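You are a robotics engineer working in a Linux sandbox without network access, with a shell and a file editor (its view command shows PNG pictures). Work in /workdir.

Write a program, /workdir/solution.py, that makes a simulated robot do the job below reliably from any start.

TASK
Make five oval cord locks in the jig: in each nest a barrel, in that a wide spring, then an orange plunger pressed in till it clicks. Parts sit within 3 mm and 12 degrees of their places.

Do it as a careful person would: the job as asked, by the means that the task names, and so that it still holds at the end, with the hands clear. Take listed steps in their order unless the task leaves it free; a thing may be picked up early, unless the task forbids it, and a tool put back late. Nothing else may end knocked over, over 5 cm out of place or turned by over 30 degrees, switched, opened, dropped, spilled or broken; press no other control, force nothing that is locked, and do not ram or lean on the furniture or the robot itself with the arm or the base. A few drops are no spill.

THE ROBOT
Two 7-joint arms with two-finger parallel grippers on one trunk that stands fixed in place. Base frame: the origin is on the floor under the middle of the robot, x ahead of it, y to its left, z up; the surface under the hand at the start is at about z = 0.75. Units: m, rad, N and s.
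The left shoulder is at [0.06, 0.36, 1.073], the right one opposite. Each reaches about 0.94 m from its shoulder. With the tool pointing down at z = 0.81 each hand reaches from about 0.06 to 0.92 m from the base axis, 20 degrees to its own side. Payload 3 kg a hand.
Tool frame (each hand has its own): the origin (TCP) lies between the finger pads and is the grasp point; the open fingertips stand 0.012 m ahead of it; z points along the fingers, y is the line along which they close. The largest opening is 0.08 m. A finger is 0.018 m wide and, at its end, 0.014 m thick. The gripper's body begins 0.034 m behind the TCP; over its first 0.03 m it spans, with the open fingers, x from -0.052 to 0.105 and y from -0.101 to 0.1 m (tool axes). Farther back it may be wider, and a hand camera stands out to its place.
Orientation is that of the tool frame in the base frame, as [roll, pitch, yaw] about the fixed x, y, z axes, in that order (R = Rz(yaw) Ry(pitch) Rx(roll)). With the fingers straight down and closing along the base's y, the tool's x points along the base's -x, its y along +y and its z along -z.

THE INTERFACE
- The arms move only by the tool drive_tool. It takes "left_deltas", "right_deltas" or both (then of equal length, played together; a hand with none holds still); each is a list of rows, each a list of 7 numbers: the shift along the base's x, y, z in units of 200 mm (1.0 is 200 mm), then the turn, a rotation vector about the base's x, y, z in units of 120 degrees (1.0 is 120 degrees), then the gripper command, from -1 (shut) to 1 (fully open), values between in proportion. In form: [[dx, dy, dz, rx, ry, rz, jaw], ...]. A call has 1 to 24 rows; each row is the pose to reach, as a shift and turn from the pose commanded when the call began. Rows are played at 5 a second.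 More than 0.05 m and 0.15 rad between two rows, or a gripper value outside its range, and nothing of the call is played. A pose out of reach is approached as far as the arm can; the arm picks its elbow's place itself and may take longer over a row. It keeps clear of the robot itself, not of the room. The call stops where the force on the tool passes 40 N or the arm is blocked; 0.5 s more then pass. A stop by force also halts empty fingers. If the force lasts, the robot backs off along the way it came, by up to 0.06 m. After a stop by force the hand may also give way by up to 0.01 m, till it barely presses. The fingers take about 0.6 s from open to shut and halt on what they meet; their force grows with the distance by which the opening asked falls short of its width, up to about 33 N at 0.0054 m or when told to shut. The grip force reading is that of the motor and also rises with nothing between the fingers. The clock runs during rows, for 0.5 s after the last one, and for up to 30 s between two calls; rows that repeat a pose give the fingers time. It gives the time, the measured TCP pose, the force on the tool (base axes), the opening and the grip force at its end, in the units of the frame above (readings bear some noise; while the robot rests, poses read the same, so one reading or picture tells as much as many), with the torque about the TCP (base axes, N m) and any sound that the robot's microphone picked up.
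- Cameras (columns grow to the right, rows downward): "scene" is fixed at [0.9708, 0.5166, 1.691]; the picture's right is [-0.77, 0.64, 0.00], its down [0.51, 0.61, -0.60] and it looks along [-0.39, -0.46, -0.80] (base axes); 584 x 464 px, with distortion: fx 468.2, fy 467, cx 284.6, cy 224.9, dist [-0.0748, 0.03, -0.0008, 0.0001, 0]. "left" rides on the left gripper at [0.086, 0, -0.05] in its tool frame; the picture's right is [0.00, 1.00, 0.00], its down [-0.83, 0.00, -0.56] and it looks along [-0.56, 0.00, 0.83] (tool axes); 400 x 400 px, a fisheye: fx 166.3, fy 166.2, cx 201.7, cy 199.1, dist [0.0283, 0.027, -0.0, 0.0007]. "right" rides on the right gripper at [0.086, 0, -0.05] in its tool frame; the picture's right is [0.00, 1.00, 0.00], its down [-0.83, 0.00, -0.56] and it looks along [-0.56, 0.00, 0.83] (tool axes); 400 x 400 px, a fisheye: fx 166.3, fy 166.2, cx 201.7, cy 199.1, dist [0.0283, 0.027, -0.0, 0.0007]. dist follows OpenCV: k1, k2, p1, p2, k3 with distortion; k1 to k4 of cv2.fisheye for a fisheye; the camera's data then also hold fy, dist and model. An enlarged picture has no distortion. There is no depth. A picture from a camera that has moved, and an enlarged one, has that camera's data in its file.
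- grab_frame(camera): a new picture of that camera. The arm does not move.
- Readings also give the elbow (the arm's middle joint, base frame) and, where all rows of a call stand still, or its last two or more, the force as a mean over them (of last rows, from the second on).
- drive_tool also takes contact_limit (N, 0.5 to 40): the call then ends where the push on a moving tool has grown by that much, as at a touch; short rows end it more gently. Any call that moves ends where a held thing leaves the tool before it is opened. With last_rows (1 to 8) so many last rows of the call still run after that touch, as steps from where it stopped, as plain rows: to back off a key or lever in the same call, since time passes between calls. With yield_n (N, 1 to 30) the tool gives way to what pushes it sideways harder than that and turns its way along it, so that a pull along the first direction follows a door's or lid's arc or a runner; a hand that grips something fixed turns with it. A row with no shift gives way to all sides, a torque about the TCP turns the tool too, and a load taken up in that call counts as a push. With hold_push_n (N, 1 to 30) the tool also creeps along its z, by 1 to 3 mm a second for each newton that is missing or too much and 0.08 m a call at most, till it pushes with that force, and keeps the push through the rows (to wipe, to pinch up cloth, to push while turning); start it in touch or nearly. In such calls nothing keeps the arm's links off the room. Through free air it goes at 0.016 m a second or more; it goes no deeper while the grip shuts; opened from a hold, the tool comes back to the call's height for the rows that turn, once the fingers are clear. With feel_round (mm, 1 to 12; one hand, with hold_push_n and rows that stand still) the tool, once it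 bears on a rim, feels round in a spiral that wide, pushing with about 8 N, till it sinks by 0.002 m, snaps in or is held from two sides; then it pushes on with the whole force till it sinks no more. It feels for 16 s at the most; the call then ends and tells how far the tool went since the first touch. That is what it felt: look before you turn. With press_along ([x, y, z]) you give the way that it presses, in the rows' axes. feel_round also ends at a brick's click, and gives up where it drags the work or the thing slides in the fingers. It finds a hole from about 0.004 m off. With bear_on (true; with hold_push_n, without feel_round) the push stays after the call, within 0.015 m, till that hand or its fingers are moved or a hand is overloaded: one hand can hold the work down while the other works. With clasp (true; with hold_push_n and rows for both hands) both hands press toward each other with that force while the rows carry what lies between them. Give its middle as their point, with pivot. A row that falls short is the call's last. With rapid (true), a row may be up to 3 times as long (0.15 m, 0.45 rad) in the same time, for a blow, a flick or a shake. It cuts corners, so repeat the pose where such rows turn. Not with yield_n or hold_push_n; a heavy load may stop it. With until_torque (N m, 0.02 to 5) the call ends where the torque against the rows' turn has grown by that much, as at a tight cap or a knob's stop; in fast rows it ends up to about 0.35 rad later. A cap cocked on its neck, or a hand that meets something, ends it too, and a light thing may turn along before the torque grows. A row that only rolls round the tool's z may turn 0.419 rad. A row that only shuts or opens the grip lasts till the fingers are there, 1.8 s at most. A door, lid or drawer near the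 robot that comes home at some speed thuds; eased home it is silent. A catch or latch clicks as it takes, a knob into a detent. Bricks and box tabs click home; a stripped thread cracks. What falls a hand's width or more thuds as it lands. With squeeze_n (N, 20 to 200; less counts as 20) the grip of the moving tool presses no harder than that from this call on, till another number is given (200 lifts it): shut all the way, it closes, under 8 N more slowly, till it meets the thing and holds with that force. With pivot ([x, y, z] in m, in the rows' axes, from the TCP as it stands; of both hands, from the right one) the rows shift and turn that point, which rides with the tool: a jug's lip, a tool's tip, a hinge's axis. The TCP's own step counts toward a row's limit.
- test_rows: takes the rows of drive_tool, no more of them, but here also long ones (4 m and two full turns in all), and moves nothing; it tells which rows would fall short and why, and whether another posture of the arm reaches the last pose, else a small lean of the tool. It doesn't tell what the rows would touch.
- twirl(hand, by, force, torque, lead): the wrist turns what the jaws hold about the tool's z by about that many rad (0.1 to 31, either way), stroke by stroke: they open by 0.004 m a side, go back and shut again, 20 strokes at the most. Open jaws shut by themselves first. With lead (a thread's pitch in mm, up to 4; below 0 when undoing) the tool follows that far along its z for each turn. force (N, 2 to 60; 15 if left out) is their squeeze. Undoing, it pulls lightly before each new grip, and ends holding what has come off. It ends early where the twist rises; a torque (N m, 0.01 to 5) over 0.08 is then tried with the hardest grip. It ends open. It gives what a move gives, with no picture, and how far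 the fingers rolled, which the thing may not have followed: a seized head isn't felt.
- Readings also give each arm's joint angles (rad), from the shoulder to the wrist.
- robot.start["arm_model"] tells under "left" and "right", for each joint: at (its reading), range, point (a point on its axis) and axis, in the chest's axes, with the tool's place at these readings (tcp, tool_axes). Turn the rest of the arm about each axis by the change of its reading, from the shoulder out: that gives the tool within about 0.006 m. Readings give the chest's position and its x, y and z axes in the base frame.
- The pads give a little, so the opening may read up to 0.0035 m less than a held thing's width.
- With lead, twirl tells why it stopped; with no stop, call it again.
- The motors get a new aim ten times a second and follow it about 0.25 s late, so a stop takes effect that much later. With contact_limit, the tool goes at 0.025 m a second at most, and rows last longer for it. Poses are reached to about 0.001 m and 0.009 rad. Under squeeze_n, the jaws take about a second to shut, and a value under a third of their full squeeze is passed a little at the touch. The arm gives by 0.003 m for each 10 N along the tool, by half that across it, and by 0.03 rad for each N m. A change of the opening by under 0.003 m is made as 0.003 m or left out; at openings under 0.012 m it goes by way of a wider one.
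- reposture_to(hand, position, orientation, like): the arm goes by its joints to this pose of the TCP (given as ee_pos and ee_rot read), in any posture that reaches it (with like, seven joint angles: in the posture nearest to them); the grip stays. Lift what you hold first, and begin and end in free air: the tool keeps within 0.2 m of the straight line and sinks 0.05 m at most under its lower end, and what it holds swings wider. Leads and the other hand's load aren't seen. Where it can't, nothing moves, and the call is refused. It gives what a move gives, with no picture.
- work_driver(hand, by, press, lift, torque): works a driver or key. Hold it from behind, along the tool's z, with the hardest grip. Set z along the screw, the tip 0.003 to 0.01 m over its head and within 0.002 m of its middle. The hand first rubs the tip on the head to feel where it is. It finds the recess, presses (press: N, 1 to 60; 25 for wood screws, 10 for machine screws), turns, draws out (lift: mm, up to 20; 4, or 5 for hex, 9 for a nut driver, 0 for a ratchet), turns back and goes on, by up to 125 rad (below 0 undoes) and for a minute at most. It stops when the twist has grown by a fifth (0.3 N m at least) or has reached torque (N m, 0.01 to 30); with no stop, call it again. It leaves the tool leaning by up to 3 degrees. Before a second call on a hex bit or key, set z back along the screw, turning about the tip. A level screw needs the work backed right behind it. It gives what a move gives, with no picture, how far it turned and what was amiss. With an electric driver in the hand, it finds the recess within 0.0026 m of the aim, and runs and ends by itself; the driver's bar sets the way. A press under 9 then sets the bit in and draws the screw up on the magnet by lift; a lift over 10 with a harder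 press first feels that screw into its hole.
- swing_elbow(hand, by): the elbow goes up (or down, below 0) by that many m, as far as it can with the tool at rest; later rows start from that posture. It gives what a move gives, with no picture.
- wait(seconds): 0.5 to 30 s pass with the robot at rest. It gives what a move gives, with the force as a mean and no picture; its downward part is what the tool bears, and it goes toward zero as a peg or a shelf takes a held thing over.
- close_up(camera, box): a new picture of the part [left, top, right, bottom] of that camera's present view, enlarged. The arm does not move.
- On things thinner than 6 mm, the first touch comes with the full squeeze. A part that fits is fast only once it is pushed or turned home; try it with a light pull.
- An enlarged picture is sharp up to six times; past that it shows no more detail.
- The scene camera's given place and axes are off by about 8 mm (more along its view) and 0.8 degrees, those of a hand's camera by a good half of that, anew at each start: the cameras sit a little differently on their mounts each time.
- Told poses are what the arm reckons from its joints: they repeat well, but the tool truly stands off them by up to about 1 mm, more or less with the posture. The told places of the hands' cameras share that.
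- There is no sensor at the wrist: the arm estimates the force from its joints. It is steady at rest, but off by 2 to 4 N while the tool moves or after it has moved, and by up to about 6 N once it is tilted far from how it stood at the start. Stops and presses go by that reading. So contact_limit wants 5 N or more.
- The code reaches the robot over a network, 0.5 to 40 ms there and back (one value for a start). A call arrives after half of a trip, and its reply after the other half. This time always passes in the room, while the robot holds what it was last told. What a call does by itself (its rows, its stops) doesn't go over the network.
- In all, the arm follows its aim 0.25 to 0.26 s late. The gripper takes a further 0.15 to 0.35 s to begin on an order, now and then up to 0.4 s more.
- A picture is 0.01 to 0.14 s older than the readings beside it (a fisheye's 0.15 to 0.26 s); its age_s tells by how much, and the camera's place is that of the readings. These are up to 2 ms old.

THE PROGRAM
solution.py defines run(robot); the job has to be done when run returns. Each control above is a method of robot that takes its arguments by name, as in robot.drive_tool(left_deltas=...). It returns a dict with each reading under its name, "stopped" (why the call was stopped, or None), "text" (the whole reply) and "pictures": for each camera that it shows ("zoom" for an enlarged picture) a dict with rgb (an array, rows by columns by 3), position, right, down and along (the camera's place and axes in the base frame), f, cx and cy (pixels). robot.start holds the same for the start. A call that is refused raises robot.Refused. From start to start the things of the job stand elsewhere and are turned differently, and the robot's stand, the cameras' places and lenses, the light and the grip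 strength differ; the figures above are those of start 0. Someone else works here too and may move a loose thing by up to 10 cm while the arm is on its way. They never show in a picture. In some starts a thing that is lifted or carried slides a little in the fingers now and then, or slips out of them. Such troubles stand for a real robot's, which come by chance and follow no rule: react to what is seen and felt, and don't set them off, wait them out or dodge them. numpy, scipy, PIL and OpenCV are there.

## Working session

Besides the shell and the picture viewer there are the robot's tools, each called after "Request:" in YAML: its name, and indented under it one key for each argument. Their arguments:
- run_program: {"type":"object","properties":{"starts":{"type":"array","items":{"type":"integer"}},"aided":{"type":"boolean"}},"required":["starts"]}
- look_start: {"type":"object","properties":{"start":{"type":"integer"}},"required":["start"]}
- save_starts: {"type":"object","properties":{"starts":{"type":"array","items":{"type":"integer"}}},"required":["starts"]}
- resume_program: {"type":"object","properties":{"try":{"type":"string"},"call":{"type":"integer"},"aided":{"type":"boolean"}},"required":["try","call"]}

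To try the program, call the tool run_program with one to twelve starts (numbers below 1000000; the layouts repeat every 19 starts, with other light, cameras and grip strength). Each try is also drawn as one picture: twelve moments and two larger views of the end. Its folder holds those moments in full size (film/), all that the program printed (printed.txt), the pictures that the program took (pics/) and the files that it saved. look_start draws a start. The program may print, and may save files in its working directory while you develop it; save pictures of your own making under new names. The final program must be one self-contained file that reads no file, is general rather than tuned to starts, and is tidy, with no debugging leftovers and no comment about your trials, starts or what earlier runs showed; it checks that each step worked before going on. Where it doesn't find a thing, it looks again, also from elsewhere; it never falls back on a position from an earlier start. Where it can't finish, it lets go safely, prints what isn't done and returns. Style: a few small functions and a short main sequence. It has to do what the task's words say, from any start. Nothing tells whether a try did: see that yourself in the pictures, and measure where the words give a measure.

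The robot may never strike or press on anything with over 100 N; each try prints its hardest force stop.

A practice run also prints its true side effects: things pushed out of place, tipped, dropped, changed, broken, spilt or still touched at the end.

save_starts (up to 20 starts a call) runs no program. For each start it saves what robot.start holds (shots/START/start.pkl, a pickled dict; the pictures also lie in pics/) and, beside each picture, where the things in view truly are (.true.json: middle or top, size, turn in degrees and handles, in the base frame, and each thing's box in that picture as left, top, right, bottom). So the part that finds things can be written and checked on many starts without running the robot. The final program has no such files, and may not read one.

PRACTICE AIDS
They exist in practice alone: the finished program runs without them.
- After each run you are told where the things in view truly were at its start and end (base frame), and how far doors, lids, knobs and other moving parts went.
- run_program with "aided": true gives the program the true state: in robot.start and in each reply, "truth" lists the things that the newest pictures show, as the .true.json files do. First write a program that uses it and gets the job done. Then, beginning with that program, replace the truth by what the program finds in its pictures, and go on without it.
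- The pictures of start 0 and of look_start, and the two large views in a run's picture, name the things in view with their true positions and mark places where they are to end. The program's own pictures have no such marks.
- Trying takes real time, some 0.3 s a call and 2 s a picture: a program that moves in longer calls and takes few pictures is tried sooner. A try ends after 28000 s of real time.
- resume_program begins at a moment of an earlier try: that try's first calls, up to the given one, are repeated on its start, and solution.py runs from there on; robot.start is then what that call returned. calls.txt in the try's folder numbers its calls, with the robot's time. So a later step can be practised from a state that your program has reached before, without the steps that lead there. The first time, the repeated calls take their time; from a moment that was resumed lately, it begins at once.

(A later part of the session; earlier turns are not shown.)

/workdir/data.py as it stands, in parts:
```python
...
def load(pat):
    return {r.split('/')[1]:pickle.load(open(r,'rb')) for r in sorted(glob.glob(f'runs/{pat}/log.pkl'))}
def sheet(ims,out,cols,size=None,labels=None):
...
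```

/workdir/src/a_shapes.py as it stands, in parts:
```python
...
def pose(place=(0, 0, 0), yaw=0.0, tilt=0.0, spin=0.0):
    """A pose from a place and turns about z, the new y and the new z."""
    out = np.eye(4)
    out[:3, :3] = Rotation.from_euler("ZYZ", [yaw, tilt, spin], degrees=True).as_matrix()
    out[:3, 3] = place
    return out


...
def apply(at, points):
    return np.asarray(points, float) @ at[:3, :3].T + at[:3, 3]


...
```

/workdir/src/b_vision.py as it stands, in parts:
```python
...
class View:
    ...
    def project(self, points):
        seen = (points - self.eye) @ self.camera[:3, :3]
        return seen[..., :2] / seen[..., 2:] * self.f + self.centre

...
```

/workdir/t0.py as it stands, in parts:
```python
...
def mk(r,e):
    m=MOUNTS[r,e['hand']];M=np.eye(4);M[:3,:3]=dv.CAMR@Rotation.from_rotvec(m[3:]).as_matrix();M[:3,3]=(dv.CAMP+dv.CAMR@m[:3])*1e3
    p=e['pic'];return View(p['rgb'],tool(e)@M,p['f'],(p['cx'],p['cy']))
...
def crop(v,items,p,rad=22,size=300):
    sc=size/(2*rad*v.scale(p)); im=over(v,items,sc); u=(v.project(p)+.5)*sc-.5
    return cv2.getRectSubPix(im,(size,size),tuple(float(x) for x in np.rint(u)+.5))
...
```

View /workdir/pics/a.png

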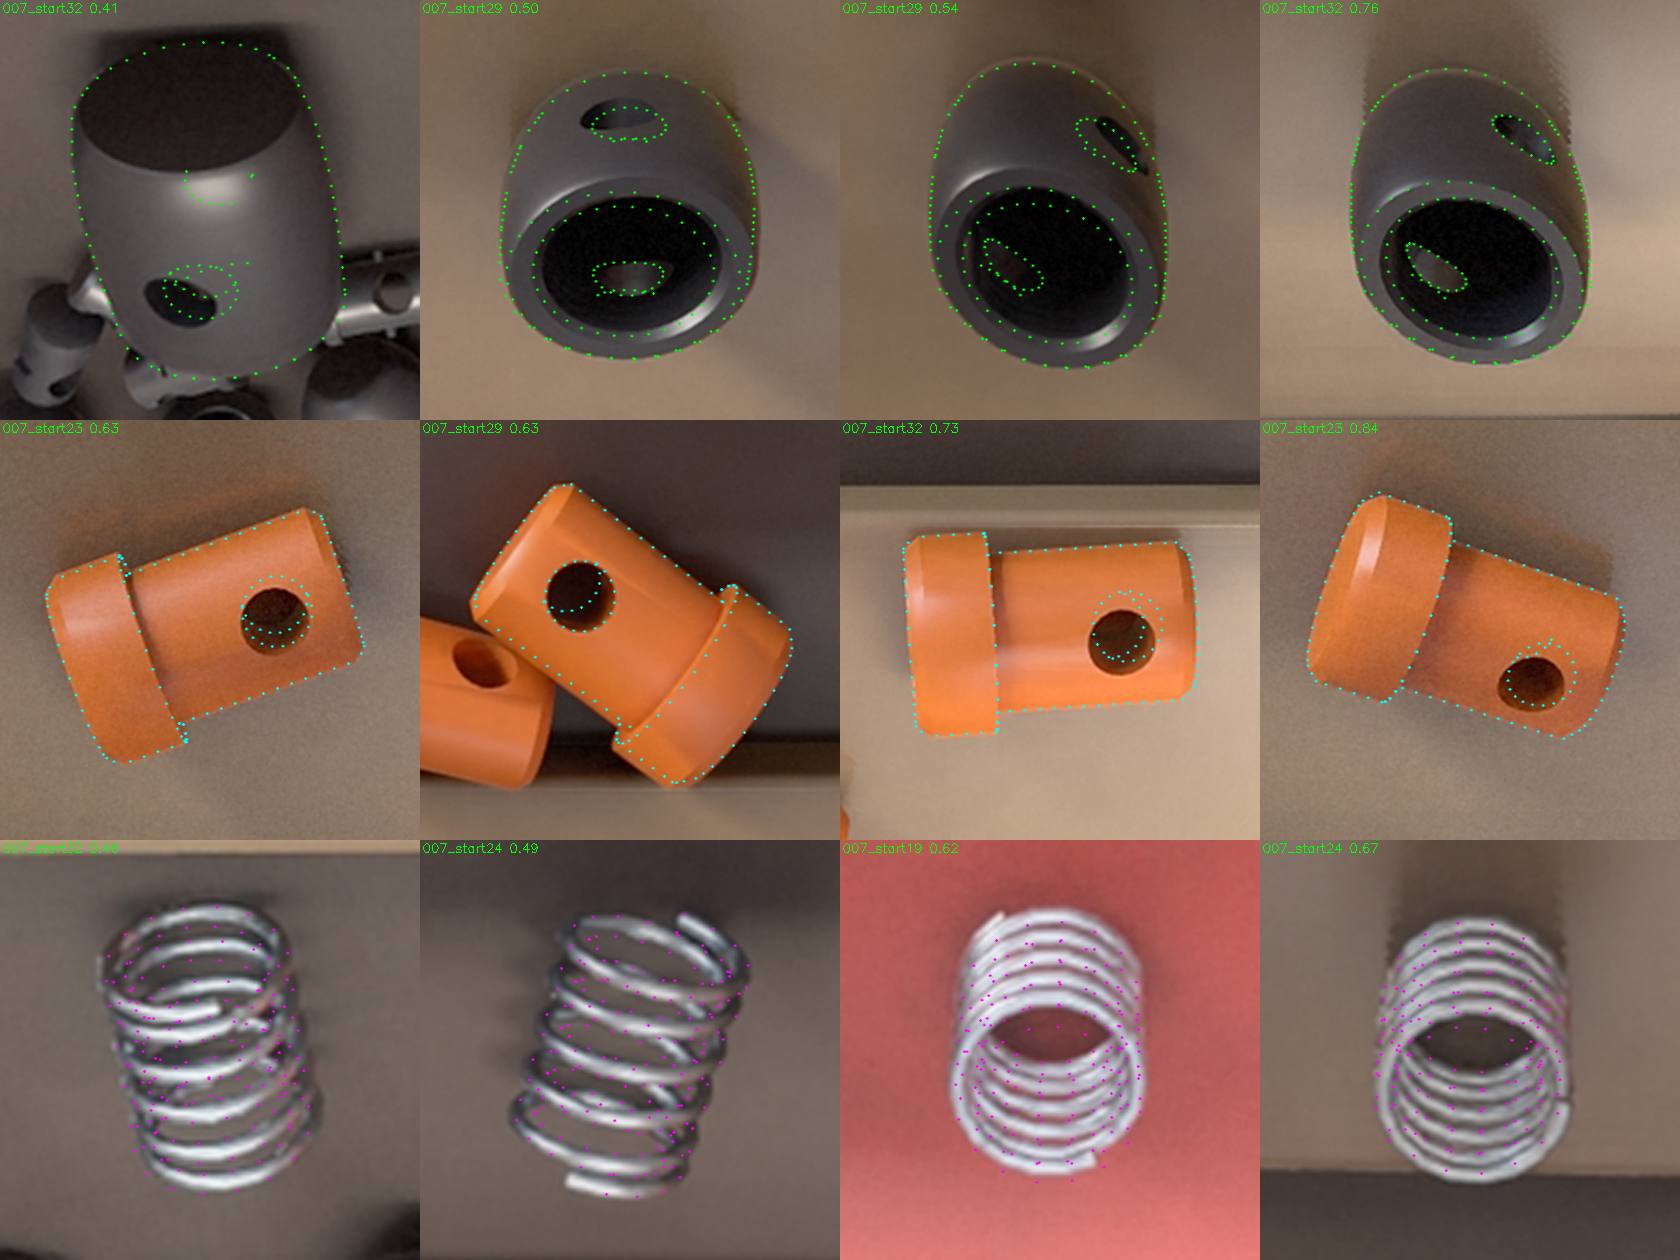

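```bash
cd /workdir && ls && cat src/a_shapes.py && cat src/b_vision.py
```

```text
calf.py
calf2.py
calj.py
data.py
devlib.py
dv.py
fingers.pkl
lm.py
mont.py
mounts.pkl
pics
runs
shots
solution.py
src
start0
summ.py
t0.py
t1.pkl
t1.py
"""Assemble five oval cord locks in the jig: barrels, then springs, then plungers.

Lengths are in mm, angles in degrees, poses are 4x4 matrices.  A part's z axis points up
once it is fitted, its y axis lies along the oval's width, its x axis along the cord hole.
"""
from dataclasses import dataclass
from itertools import product

import cv2
import numpy as np
from scipy.spatial.transform import Rotation

# ---------------------------------------------------------------- poses


def pose(place=(0, 0, 0), yaw=0.0, tilt=0.0, spin=0.0):
    """A pose from a place and turns about z, the new y and the new z."""
    out = np.eye(4)
    out[:3, :3] = Rotation.from_euler("ZYZ", [yaw, tilt, spin], degrees=True).as_matrix()
    out[:3, 3] = place
    return out


def shifted(at, by):
    out = at.copy()
    out[:3, 3] += by
    return out


def apply(at, points):
    return np.asarray(points, float) @ at[:3, :3].T + at[:3, 3]


def unit(v):
    return v / (np.linalg.norm(v, axis=-1, keepdims=True) + 1e-12)


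def difference(a, b):
    """The shift and the rotation vector that lead from pose b to pose a."""
    turn = Rotation.from_matrix(a[:3, :3] @ b[:3, :3].T).as_rotvec(degrees=True)
    return a[:3, 3] - b[:3, 3], turn


def tilt_of(at):
    return np.degrees(np.arccos(np.clip(at[2, 2], -1, 1)))


def bearing(v):
    return np.degrees(np.arctan2(v[1], v[0]))


inv, norm = np.linalg.inv, np.linalg.norm

# ---------------------------------------------------------------- shapes
# A shape's edges(eye) gives rows of a point and a short step along the visible edge there.


def trace(points):
    points = np.asarray(points, float)
    return np.hstack([(points[1:] + points[:-1]) / 2, np.diff(points, axis=0)])


def ring(a, b, centre, count=32):
    t = (np.arange(count) + 0.5) * 2 * np.pi / count
    step = np.c_[-a * np.sin(t), b * np.cos(t), 0 * t] * 2 * np.pi / count
    return np.hstack([np.c_[a * np.cos(t), b * np.sin(t), 0 * t] + centre, step])


class Wireframe:
    def __init__(self, pieces):
        self.rows = np.vstack(pieces)

    def edges(self, eye):
        return self.rows


class OvalBody:
    """A turned profile of (z, half width), flattened to an oval, with a cord hole across it."""

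    def __init__(self, name, profile, flat, creases, hole, bore=None):
        self.name, self.flat, self.hole, self.bore = name, flat, hole, bore
        self.z, self.r = np.array(profile, float).T
        self.slopes = np.diff(self.r) / np.diff(self.z)
        self.rings = np.array([ring(r * flat, r, (0, 0, z)) for z, r in profile])
        t = np.linspace(0, 2 * np.pi, 21)
        y, z = hole[1] * np.cos(t), hole[0] + hole[1] * np.sin(t)
        walls = [np.interp(z, self.z, self.r)] + ([bore[1]] if bore else [])
        rims = [trace(np.c_[side * flat * np.sqrt(r ** 2 - y ** 2), y, z])
                for r in walls for side in (1, -1)]
        self.creases = np.vstack(rims + [ring(r * flat, r, (0, 0, z)) for z, r in creases])

    def contains(self, points, skin=0.12):
        x, y, z = np.moveaxis(points, -1, 0)
        r = np.hypot(x / self.flat, y)
        solid = (r < np.interp(z, self.z, self.r, 0, 0) - skin)
        solid &= np.hypot(y, z - self.hole[0]) > self.hole[1] + skin
        return solid & ((z < self.bore[0]) | (r > self.bore[1] + 1)) if self.bore else solid

    def edges(self, eye):
        squash = np.array([self.flat, 1, 1])
        ex, ey, ez = eye / squash
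        z = np.arange(self.z[0] + 0.5, self.z[-1], 1.5)
        r, slope = np.interp(z, self.z, self.r), self.slopes[np.searchsorted(self.z, z) - 1]
        cosine = (r + slope * (ez - z)) / (np.hypot(ex, ey) + 1e-9)
        z, r, slope, cosine = np.array([z, r, slope, cosine])[:, abs(cosine) < 1]
        rows = [self.creases]
        for side in (1, -1):
            t = np.arctan2(ey, ex) + side * np.arccos(cosine)
            out = np.c_[self.flat * np.cos(t), np.sin(t)]
            rows.append(np.c_[r[:, None] * out, z, 1.5 * slope[:, None] * out, 1.5 + 0 * z])
        points = self.rings[..., :3] / squash
        outward = (points[..., :2] * ([ex, ey] - points[..., :2])).sum(-1) / self.r[:, None]
        slopes, rise = np.r_[1e3, self.slopes, -1e3][:, None], (ez - self.z)[:, None]
        rows.append(self.rings[(outward > slopes[:-1] * rise) != (outward > slopes[1:] * rise)])
        rows = np.vstack(rows)
        rays = rows[:, :3] + np.geomspace(0.7, 30, 16)[:, None, None] * unit(eye - rows[:, :3])
        return rows[~self.contains(rays).any(0)]


class Coil:
    """A wire wound in half turns that end at the given heights."""

    def __init__(self, name, radius, wire, heights):
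        self.name, self.wire, self.flat = name, wire, 1.0
        self.z = np.array([heights[0] - wire, heights[-1] + wire])
        self.r = np.full(2, radius + wire)
        t = np.linspace(0, len(heights) - 1, 89)
        z = np.interp(t, np.arange(len(heights)), heights)
        self.rows = trace(np.c_[radius * np.cos(np.pi * t), radius * np.sin(np.pi * t), z])

    def edges(self, eye):
        points, steps = np.hsplit(self.rows, 2)
        aside = self.wire * unit(np.cross(steps, eye - points))
        return np.vstack([np.c_[points + aside, steps], np.c_[points - aside, steps]])


BARREL = OvalBody("barrel", [(-14.5, 10.3), (-13.5, 11.1), (-8.5, 12.1), (-2, 12.5), (7, 12.2),
                             (13.5, 11.7), (14.5, 10.9)], 0.8,
                  creases=[(14.5, 10.9), (13.5, 8.5)], hole=(1.8, 3.6), bore=(-12, 8.5))
PLUNGER = OvalBody("plunger", [(-14, 6.8), (-13, 7.8), (6, 7.8), (6.01, 9.8), (13, 9.8), (14, 8.8)],
                   0.8, creases=[(6, 9.8)], hole=(-7, 3.4))
SPRING = Coil("spring", 5.1, 0.6, [-6.9, -6.6, -5.55, -4, -2.4, -0.8, 0.8, 2.4, 4, 5.55, 6.6, 6.9])

NESTS = [46.0 * k for k in range(-2, 3)]
JIG_CORNERS = np.array([(30, 125, 0), (-30, 125, 0), (-30, -125, 0), (30, -125, 0)])
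JIG = Wireframe([ring(12.2, 14.6, (0, y, 0)) for y in NESTS]
                + [trace(np.linspace(a, b, int(norm(a - b) / 4)))
                   for a, b in zip(JIG_CORNERS, np.roll(JIG_CORNERS, 1, 0))])
# The edges of a finger that the hand's camera sees; tool axes, y counted from the pad's face.
FINGER_EDGES = np.array([[(7.62, 1.5, 10.32), (7.7, 12, 10.36)], [(8.83, 9.39, -5.49), (8.76, 9.35, 9)],
                         [(9, 14.09, -5.5), (8.95, 14, 9)], [(8, 8.01, -6.12), (-8, 7.9, -6.2)],
                         [(-8.54, 0.51, -5.78), (-8.66, 7.51, -5.92)],
                         [(9.14, 16.34, -7.8), (9.68, 21.19, -15.91)],
                         [(-9.11, 8.96, -8.02), (-9.78, 14.05, -16.99)]])

# ---------------------------------------------------------------- fitting shapes to pictures


class View:
    """A pinhole picture; the camera pose's axes are right, down and along."""

    def __init__(self, rgb, camera, f, centre):
        self.rgb, self.camera, self.f, self.centre = rgb, camera, f, np.array(centre, float)
        self.eye = camera[:3, 3]
        smooth = cv2.GaussianBlur(rgb.astype(np.float32), (0, 0), 0.9)
        self.gx, self.gy = (cv2.Sobel(smooth, -1, *d) / 8 for d in ((1, 0), (0, 1)))
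        self.grain = 1.2 + 2.5 * np.sqrt(np.percentile((self.gx ** 2 + self.gy ** 2).sum(2), 25))

    def project(self, points):
        seen = (points - self.eye) @ self.camera[:3, :3]
        return seen[..., :2] / seen[..., 2:] * self.f + self.centre

    def ray(self, pixel):
        return self.camera[:3, :3] @ np.r_[(pixel - self.centre) / self.f, 1]

    def scale(self, point):
        """Pixels per mm at a point."""
        return self.f / ((point - self.eye) @ self.camera[:3, 2])

    def shows(self, pixels, margin=2):
        return ((pixels > margin) & (pixels < np.array(self.rgb.shape[1::-1]) - margin)).all(-1)

    def outline(self, shape, at):
        """The shape's visible edge points, their pixels, edge normals and lengths in mm."""
        rows = shape.edges(apply(inv(at), self.eye))
        points = apply(at, rows[:, :3])
        pixels = self.project(points)
        step = (self.project(apply(at, rows[:, :3] + rows[:, 3:] / 100)) - pixels) * 100
        return points, pixels, unit(step[:, ::-1] * [-1, 1]), norm(step, axis=1) / self.scale(points)

    def directions(self, blur):
        """Edge directions as vectors at twice the angle: length 1 on any clear edge, else 0."""
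        xx, yy, xy = (cv2.GaussianBlur(p.sum(2), (0, 0), 0.8)
                      for p in (self.gx ** 2, self.gy ** 2, self.gx * self.gy))
        field = np.dstack([xx - yy, 2 * xy]) / (xx + yy + self.grain ** 2)[..., None]
        return cv2.GaussianBlur(field.astype(np.float32), (0, 0), blur)

    def nearest_edges(self, pixels, normals, reach):
        """How far along each normal the best edge lies, and how clear it is (0 to 1)."""
        offsets = np.arange(-np.ceil(reach) - 1, np.ceil(reach) + 2)
        where = (pixels[:, None] + offsets[:, None] * normals[:, None]).astype(np.float32)
        gx, gy = (cv2.remap(g, where, None, cv2.INTER_LINEAR) for g in (self.gx, self.gy))
        nx, ny = normals.T[..., None, None]
        across, along = ((g ** 2).sum(2) for g in (gx * nx + gy * ny, gx * ny - gy * nx))
        clear = ((across - 4 * along) / (across + along + self.grain ** 2)).clip(0)[:, 1:-1]
        a, b, c = (np.sqrt(across[:, k:k + len(offsets) - 2]) for k in range(3))
        clear *= (b >= a) & (b > c)
        offsets = offsets[1:-1] + ((c - a) / (2 * (2 * b - a - c).clip(1e-6))).clip(-0.5, 0.5)
        best = np.arange(len(pixels)), (clear * b ** 0.25 * np.exp(-(offsets / reach) ** 2)).argmax(1)
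        return offsets[best], clear[best]


def slide(shape, view, guesses, reach, keep, blur=0.5):
    """Shift each guess across the picture onto the edges; give the best few."""
    centre = guesses[0][:3, 3]
    scale = view.scale(centre)
    span = int(reach * scale) + 1
    field = np.pad(view.directions(blur * scale), ((span, span), (span, span), (0, 0)))
    stride = max(1, int(blur * scale * 0.8))
    windows = np.lib.stride_tricks.sliding_window_view(field, (2 * span + 1,) * 2, (0, 1))
    windows, found = windows[..., ::stride, ::stride], []
    for at in guesses:
        _, pixels, normals, lengths = view.outline(shape, at)
        inside = view.shows(pixels)
        (u, v), (nx, ny) = np.rint(pixels[inside]).astype(int).T, normals[inside].T
        weights = np.c_[nx * nx - ny * ny, 2 * nx * ny] * lengths[inside, None]
        votes = np.tensordot(weights.astype(np.float32), windows[v, u], 2)
        row, column = np.unravel_index(votes.argmax(), votes.shape)
        by = view.camera[:3, :2] @ (np.array([column, row]) * stride - span) / scale
        found.append((votes.max() / np.sqrt(lengths.sum()), shifted(at, by)))
    return [at for _, at in sorted(found, key=lambda f: -f[0])[:keep]]


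def refine(shape, views, at, slack, reach=2.0, axes=np.eye(3), prior=None):
    """Pull the pose onto the edges; slack tells how loosely the prior holds along and about axes."""
    prior = at if prior is None else prior
    spring = np.kron(np.eye(2), axes.T) / np.array(slack)[:, None]
    for span in np.geomspace(reach, 0.15, 8):
        rows, wanted = [spring], [spring @ np.concatenate(difference(prior, at))]
        for view in views:
            points, pixels, normals, lengths = view.outline(shape, at)
            scale = view.scale(points)
            limit = max(span * view.scale(at[:3, 3]), 1.5)
            offsets, clear = view.nearest_edges(pixels, normals, limit)
            depth = -(normals * (pixels - view.centre)).sum(1) / view.f
            pull = np.c_[normals, depth] @ view.camera[:3, :3].T * scale[:, None]
            weight = np.sqrt(clear * lengths / (1 + (2.5 * offsets / limit) ** 2)) / limit
            rows.append(np.c_[pull, np.radians(np.cross(points - at[:3, 3], pull))] * weight[:, None])
            wanted.append(offsets * weight)
        step = np.linalg.lstsq(np.vstack(rows), np.concatenate(wanted), rcond=None)[0]
        at = shifted(at, step[:3])
        at[:3, :3] = Rotation.from_rotvec(step[3:], degrees=True).as_matrix() @ at[:3, :3]
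    return at


def agreement(shape, views, at):
    """The share of the shape's edges in view that the pictures confirm, and their length."""
    hit = total = 0.0
    for view in views:
        _, pixels, normals, lengths = view.outline(shape, at)
        limit = max(0.25 * view.scale(at[:3, 3]), 1.0)
        offsets, clear = view.nearest_edges(pixels, normals, limit * 1.5)
        hit += (lengths * np.minimum(2 * clear, 1) * np.exp(-0.5 * (offsets / limit) ** 2)).sum()
        total += lengths[view.shows(pixels)].sum()
    return hit / max(total, 1.0), total / len(views)


def best_fit(shape, views, poses):
    """The pose that explains most, with its agreement."""
    scored = [(at, *agreement(shape, views, at)) for at in poses]
    return max(scored, key=lambda s: (s[1] - 0.4) * s[2] if s[1] > 0.4 else s[1] - 0.4)[:2]
```

```bash
cd /workdir && cat t0.py t1.py data.py dv.py devlib.py && cat calf2.py && ls runs runs/007_start19
```

```text
import pickle,sys,time
from data import *
for f in sorted(glob.glob('src/*.py')): exec(compile(open(f).read(),f,'exec'))
np.set_printoptions(precision=2,suppress=True,linewidth=190)
import dv
_S,MOUNTS=pickle.load(open('fingers.pkl','rb'))
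def tool(e):
    h=e['hand'];T=np.eye(4);T[:3,:3]=Rotation.from_euler('xyz',e['read'][h+'_ee_rot']).as_matrix();T[:3,3]=np.array(e['read'][h+'_ee_pos'])*1e3;return T
def mk(r,e):
    m=MOUNTS[r,e['hand']];M=np.eye(4);M[:3,:3]=dv.CAMR@Rotation.from_rotvec(m[3:]).as_matrix();M[:3,3]=(dv.CAMP+dv.CAMR@m[:3])*1e3
    p=e['pic'];return View(p['rgb'],tool(e)@M,p['f'],(p['cx'],p['cy']))
KIND={'oval barrel':BARREL,'oval plunger':PLUNGER,'wide spring':SPRING}
def over(v,items,sc=1,gam=0.7):
    im=cv2.resize((255*(v.rgb/255)**gam).astype(np.uint8),None,fx=sc,fy=sc,interpolation=cv2.INTER_CUBIC)
    for sh,at in items:
        for u in (v.outline(sh,at)[1]+.5)*sc-.5:
            if np.all(abs(u)<5000): cv2.circle(im,tuple(np.rint(u*4).astype(int)),3,{'barrel':(0,255,0),'plunger':(0,255,255),'spring':(255,0,255)}.get(getattr(sh,'name',''),(255,255,0)),-1,cv2.LINE_AA,2)
    return im
def crop(v,items,p,rad=22,size=300):
    sc=size/(2*rad*v.scale(p)); im=over(v,items,sc); u=(v.project(p)+.5)*sc-.5
    return cv2.getRectSubPix(im,(size,size),tuple(float(x) for x in np.rint(u)+.5))
def tyaw(at): return bearing(at[:3,1])
from t0 import *
D=load('007*'); res=[]
def guesses(sh,p,floor):
    up=[pose((p[0],p[1],floor-sh.z[0]),y) for y in (range(0,360,45) if sh is SPRING else range(0,180,30))]
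    h=floor+{BARREL:10,PLUNGER:7.3,SPRING:5.6}[sh]
    ly=[pose((p[0],p[1],h),y,85 if sh is PLUNGER else 90,s) for y in range(0,180 if sh is SPRING else 360,15) for s in ((0,90,180,270) if sh is SPRING else (0,))]
    return up+ly
t0=time.time()
for r,L in D.items():
    for e in L:
        if 'target' in e:
            t=e['target'];sh=KIND[t['name']];v=mk(r,e);c=np.array(t['centre'])*1e3
            floor=round(c[2]+sh.z[0]) if t['tilt']==0 else (750 if c[2]<763 else 758.7)
            G=slide(sh,v,guesses(sh,c+[2,-2,0],floor),6,6,0.25 if sh is SPRING else 0.5)
            at,s=best_fit(sh,[v],[refine(sh,[v],g,(9,9,1,9,9,20),reach=0.6 if sh is SPRING else 2) for g in G])
            if sh is not SPRING:
                G=slide(sh,v,[at@pose(spin=a,tilt=f) for a in range(0,180,10) for f in(0,180)],1.5,5,0.3)
                at,s=best_fit(sh,[v],[at]+[refine(sh,[v],g,(9,9,1,9,9,20),reach=1) for g in G])
            res.append((sh.name,r,e,at,s))
print(time.time()-t0)
for n in('barrel','plunger','spring'):
    R=[x for x in res if x[0]==n]
    E=np.array([[*(at[:3,3]-np.array(e['target']['centre'])*1e3),(tyaw(at)-e['target']['yaw']+90)%180-90,tilt_of(at)-e['target']['tilt'],s] for _,r,e,at,s in R])
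    print(n,'med',np.median(E,0),'sd',E.std(0),'min',E.min(0),'max',E.max(0))
pickle.dump(res,open('t1.pkl','wb'))
ims=[];lab=[]
for n,sh in(('barrel',BARREL),('plunger',PLUNGER),('spring',SPRING)):
    R=sorted([x for x in res if x[0]==n],key=lambda x:x[4])
    for _,r,e,at,s in [R[0],R[1],R[len(R)//2],R[-1]]:
        ims.append(crop(mk(r,e),[(sh,at)],at[:3,3],13 if sh is SPRING else 21,420));lab.append('%s %.2f'%(r,s))
sheet(ims,'pics/a.png',4,labels=lab)
import pickle,glob,numpy as np,cv2
from PIL import Image
def load(pat):
    return {r.split('/')[1]:pickle.load(open(r,'rb')) for r in sorted(glob.glob(f'runs/{pat}/log.pkl'))}
def sheet(ims,out,cols,size=None,labels=None):
    if size: ims=[cv2.resize(np.ascontiguousarray(i),(size,size),interpolation=cv2.INTER_AREA if size<i.shape[0] else cv2.INTER_CUBIC) for i in ims]
    h=max(i.shape[0] for i in ims);w=max(i.shape[1] for i in ims)
    W=np.zeros((h*((len(ims)+cols-1)//cols),w*min(cols,len(ims)),3),np.uint8)
    for k,i in enumerate(ims):
        if i.ndim==2: i=np.dstack([i]*3)
        W[h*(k//cols):h*(k//cols)+i.shape[0],w*(k%cols):w*(k%cols)+i.shape[1]]=i
        if labels: cv2.putText(W,str(labels[k]),(w*(k%cols)+2,h*(k//cols)+12),0,0.42,(0,255,0),1)
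    Image.fromarray(W).save(out)
import numpy as np, cv2
from scipy.spatial.transform import Rotation as Rot
from scipy.optimize import least_squares
MM=1e-3
class View:
    def __init__(s,pic,mount=np.zeros(6)):
        s.pic=pic; s.rgb=pic['rgb']; s.f=pic['f']; s.pp=np.array([pic['cx'],pic['cy']])
        s.R0=Rot.from_matrix(np.array([pic['right'],pic['down'],pic['along']]).T).as_matrix(); s.c0=np.array(pic['position']); s.mount(mount)
        im=cv2.GaussianBlur(s.rgb.astype(np.float32)/120,(0,0),1.0)
        s.g=[cv2.Sobel(im,-1,*d,ksize=3)/8 for d in((1,0),(0,1))]
    def mount(s,m):
        s.R=s.R0@Rot.from_rotvec(m[3:]).as_matrix(); s.c=s.c0+s.R0@m[:3]
    def project(s,P):
        q=(P-s.c)@s.R; return q[...,:2]/q[...,2:]*s.f+s.pp
    def edges(s,uv,n):
        m=uv.astype(np.float32)
        gx,gy=[cv2.remap(g,m,None,cv2.INTER_LINEAR) for g in s.g]
        nx,ny=n[:,None,0,None],n[:,None,1,None]
        return np.maximum(np.linalg.norm(gx*nx+gy*ny,axis=2)-np.linalg.norm(gx*ny-gy*nx,axis=2),0)
    def match(s,P,T,r):
        uv=s.project(P); t=s.project(P+T*1e-4)-uv; n=np.c_[-t[:,1],t[:,0]]; n/=np.linalg.norm(n,axis=1)[:,None]+1e-12
        k=np.arange(-r-1,r+1.01,1.0)
        e=s.edges(uv[:,None]+k[:,None]*n[:,None],n)
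        a,b,c=e[:,:-2],e[:,1:-1],e[:,2:]
        sc=b/(b+0.03)*(b>=a)*(b>=c)*np.exp(-0.5*(k[1:-1]/r)**2)
        j=sc.argmax(1);i=np.arange(len(j)); a,b,c=a[i,j],b[i,j],c[i,j]
        d=k[1:-1][j]+np.clip(0.5*(c-a)/(2*b-a-c+1e-9),-.5,.5)
        return uv+d[:,None]*n,n,sc[i,j]
def ring(a,b,z,n=32,c=(0,0)):
    t=(np.arange(n)+.3)*2*np.pi/n
    return np.c_[c[0]+a*np.cos(t),c[1]+b*np.sin(t),z+0*t,-a*np.sin(t)/a,b*np.cos(t)/a,0*t]
def line(p,q,n):
    p,q=np.array(p,float),np.array(q,float); t=(np.arange(n)[:,None]+.5)/n
    return np.c_[p+t*(q-p),0*t+(q-p)/np.linalg.norm(q-p)]
def draw(v,P,sc=1,col=(0,255,0),im=None):
    if im is None: im=cv2.resize(v.rgb,None,fx=sc,fy=sc,interpolation=cv2.INTER_CUBIC)
    for u in (v.project(P)+.5)*sc-.5:
        x,y=np.round(u).astype(int)
        if 0<=x<im.shape[1] and 0<=y<im.shape[0]: im[y,x]=col
    return im
_a=np.arctan2(.5622,.8270); CAMR=np.array([[0,1,0],[-np.cos(_a),0,-np.sin(_a)],[-np.sin(_a),0,np.cos(_a)]]).T; CAMP=np.array([.086,0,-.05])
def tview(e,m=np.zeros(6)):
    v=View(e['pic']); h=e['hand']; R=Rot.from_euler('xyz',e['read'][h+'_ee_rot']).as_matrix()
    v.R0=R@CAMR; v.c0=e['read'][h+'_ee_pos']+R@CAMP; v.mount(m); return v
import numpy as np, pickle, cv2
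from scipy.spatial.transform import Rotation as Rot
DOWN=Rot.from_euler('xyz',[np.pi,0,np.pi])
def ori(yaw=0,lean=0): return Rot.from_euler('z',yaw,degrees=True)*Rot.from_euler('y',-lean,degrees=True)*DOWN
LOG=[]
def dump(): pickle.dump(LOG,open('log.pkl','wb'))
class Arm:
    def __init__(s, robot, h):
        s.r=robot; s.h=h; s.o=robot.start if h+'_ee_pos' in robot.start else robot.wait(seconds=0.5); s.sync(); s.jaw=1.0
    def sync(s):
        s.p=np.array(s.o[s.h+'_ee_pos']); s.R=Rot.from_euler('xyz',s.o[s.h+'_ee_rot'])
    def go(s,p=None,R=None,w=None,step=0.04,hold=0,**k):
        R=s.R if R is None else R; p=s.p if p is None else np.array(p,float)
        if w is not None: s.jaw=w/0.04-1
        d=p-s.p; rv=(R*s.R.inv()).as_rotvec()
        n=int(max(1,np.ceil(np.linalg.norm(d)/step),np.ceil(np.linalg.norm(rv)/0.14)))
        if n+hold>24:
            s.go(s.p+d/2,Rot.from_rotvec(rv/2)*s.R,step=step,**k)
            if s.o['stopped']: return s.o
            return s.go(p,R,step=step,hold=hold,**k)
        rows=[[*(d*i/n/0.2),*(rv*i/n/np.radians(120)),s.jaw] for i in list(range(1,n+1))+[n]*hold]
        s.o=s.r.drive_tool(**{s.h+'_deltas':rows},**k)
        s.p=p; s.R=R
        if s.o['stopped'] or 'hold_push_n' in k: print('STOP',s.o['stopped']); s.sync()
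        return s.o
    def rep(s,tag=''):
        o=s.o;h=s.h
        extra=[l for l in o['text'].split('\n') if not l.startswith(('left_','right_','chest','time_s','left joints','right joints'))]
        print(tag,o['time_s'],o[h+'_ee_pos'],o[h+'_ee_rot'],'F',o[h+'_contact_force'],'w',o[h+'_grip_width'],o[h+'_grip_force'],extra)
    def look(s,pt,rad,tag=''):
        c=s.p+s.R.apply([0.086,0,-0.05]); M=s.R.apply([[0,1,0],[-0.8274,0,-0.5617],[-0.5617,0,0.8274]])
        v=M@(np.array(pt)-c); th=np.arctan2(np.hypot(*v[:2]),v[2]); u=v[:2]/max(1e-9,np.hypot(*v[:2]))*th*(1+.028*th**2+.027*th**4)*166.3+200
        h=max(33,166*np.arctan(rad/np.linalg.norm(v)))
        u=np.clip(u,h,400-h)
        o=s.r.close_up(camera=s.h,box=[int(u[0]-h),int(u[1]-h),int(u[0]-h)+int(2*h),int(u[1]-h)+int(2*h)])
        LOG.append(dict(tag=tag,hand=s.h,pic=o['pictures']['zoom'],truth=o.get('truth'),read={k:v for k,v in s.o.items() if k not in('pictures','text')}))
        return o
def near(o,p,name):
    t=[t for t in o['truth'] if t['name']==name]
    t=min(t,key=lambda t:np.linalg.norm(np.array(t['centre'])-p)) if t else None
    return t and (t['name'],t['centre'],t['yaw'],t['tilt'],t['foot_top_z'])
def scene_look(robot,sc,pt,rad,tag,arm=None):
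    M=np.array([sc['right'],sc['down'],sc['along']]); v=M@(np.array(pt)-sc['position'])
    u=v[:2]/v[2]*sc['f']+[sc['cx'],sc['cy']]; h=max(39,rad/v[2]*sc['f']); w=h*584/464
    u=np.clip(u,[w,h],[584-w,464-h])
    o=robot.close_up(camera='scene',box=[int(u[0]-w),int(u[1]-h),int(u[0]+w),int(u[1]+h)])
    LOG.append(dict(tag=tag,hand='scene',pic=o['pictures']['zoom'],truth=o.get('truth'),read=arm and {k:v for k,v in arm.o.items() if k not in('pictures','text')}))
    return o
import calf
from calf import *
S=SEG.copy(); S[0]=[7.8,1.5,10.5,7.8,12,10.5]
for c in cams:
    for v in c['V']: v.R0=CAMR; v.c0=CAMP
    c['x']=c['m'].copy()
def fit_cam(c,S,rrs,wr):
    m=c['x']
    for rr in rrs:
        ms=fm(c,S,m,rr); s=least_squares(lambda m:np.r_[fr(c,S,m,ms),(m-c['m'])[3:]*wr],m,loss='soft_l1',f_scale=rr/4); m=s.x
    c['x']=m; return np.median(abs(s.fun))
for c in cams: fit_cam(c,S,(20,15,10,8),100)
S0=S.copy()
for rr in(12,8,5,4,3):
    MS=[fm(c,S,c['x'],rr) for c in cams]
    def res(x):
        S=x[:S0.size].reshape(S0.shape); X=x[S0.size:].reshape(-1,6)
        pr=(X-[c['m'] for c in cams])/[.4,.4,.5,.1,.1,.1]
        rob=lambda r:r/np.sqrt(1+abs(r)/(rr/4))
        return np.concatenate([rob(fr(c,S,m,ms)) for c,m,ms in zip(cams,X,MS)]+[pr.ravel()*.5,np.median(pr,0)*0,pr.mean(0)*300,(S-S0).ravel()*2])
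    s=least_squares(res,np.r_[S.ravel(),np.ravel([c['x'] for c in cams])],max_nfev=6)
    S=s.x[:S0.size].reshape(S0.shape)
    for c,m in zip(cams,s.x[S0.size:].reshape(-1,6)): c['x']=m
print(S)
for c in cams:
    r=fit_cam(c,S,(3,3),0.01); print(c['k'],c['x'],c['x']-c['m'],'%.2f'%r)
pickle.dump((S,{c['k']:np.r_[c['x'][:3]*MM,np.radians(c['x'][3:])] for c in cams}),open('fingers.pkl','wb'))
runs:
002_start3
003_start3
004_start3
005_start3
006_start3
007_start19
007_start23
007_start24
007_start27
007_start29
007_start32

runs/007_start19:
calls.txt
film
film.png
log.pkl
pics
printed.txt
solution.py
```

```bash
cd /workdir && cat > t2.py <<'EOF'
from t0 import *
res=pickle.load(open('t1.pkl','rb'))
n=sys.argv[1]
R=[x for x in res if x[0]==n]
print(len(R))
ims=[];lab=[]
for i in eval(sys.argv[2]):
    _,r,e,at,s=R[i]
    ims.append(crop(mk(r,e),[],at[:3,3],13 if n=='spring' else 21,480));lab.append('%d %s %.2f'%(i,r,s))
sheet(ims,'pics/a.png',3,labels=lab)
EOF
python t2.py barrel "[0,7,12,18,22,27]"
```

```text
30
```

View /workdir/pics/a.png

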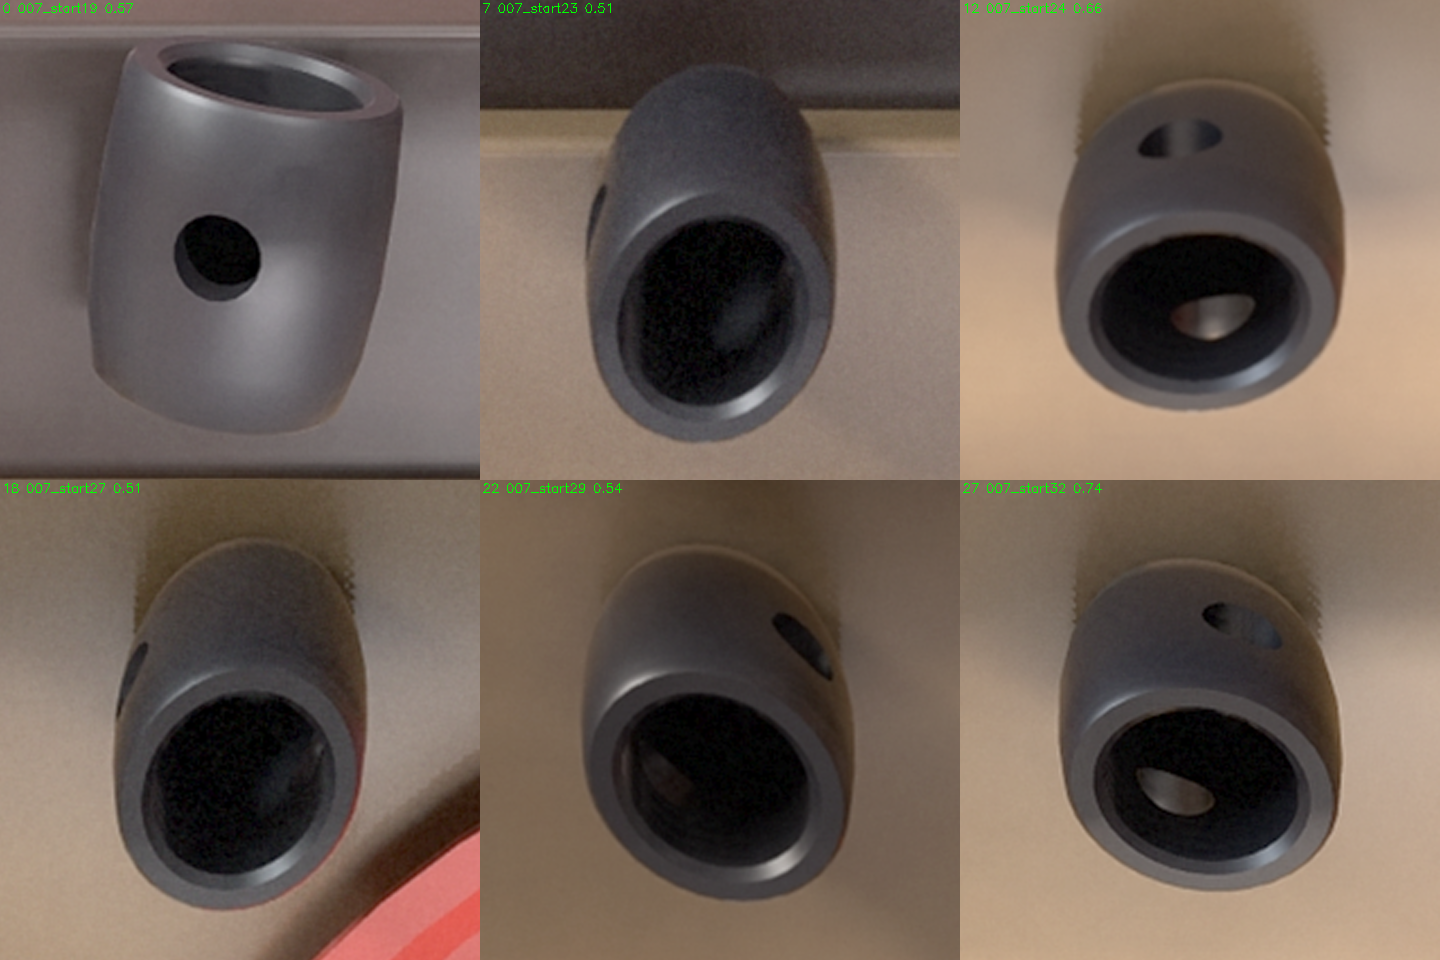

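```bash
cd /workdir && cat > t3.py <<'EOF'
# rectify top of upright barrels with the true pose
from t0 import *
res=pickle.load(open('t1.pkl','rb'))
R=[x for x in res if x[0]=='barrel']
ims=[]
for _,r,e,at,s in R:
    t=e['target']
    if t['tilt']!=0: continue
    v=mk(r,e);T=pose(np.array(t['centre'])*1e3,t['yaw']-90)
    g=(np.arange(300)-149.5)/10
    X,Y=np.meshgrid(g,g);P=apply(T,np.dstack([Y,X,14.5+0*X]))
    im=cv2.remap(v.rgb,v.project(P).astype(np.float32),None,cv2.INTER_CUBIC)
    im=(255*(im/255)**.6).astype(np.uint8)
    for k in range(0,300,50): im[k,::3]=(0,255,0);im[::3,k]=(0,255,0)
    ims.append(im)
sheet(ims[:20],'pics/a.png',5)
print({k:v for k,v in R[1][2]['target'].items()})
EOF
python t3.py
```

```text
{'name': 'oval barrel', 'centre': [0.533, 0.02, 0.773], 'size': [0.026, 0.021, 0.029], 'yaw': -158.0, 'tilt': 0, 'foot_top_z': [0.759, 0.788]}
```

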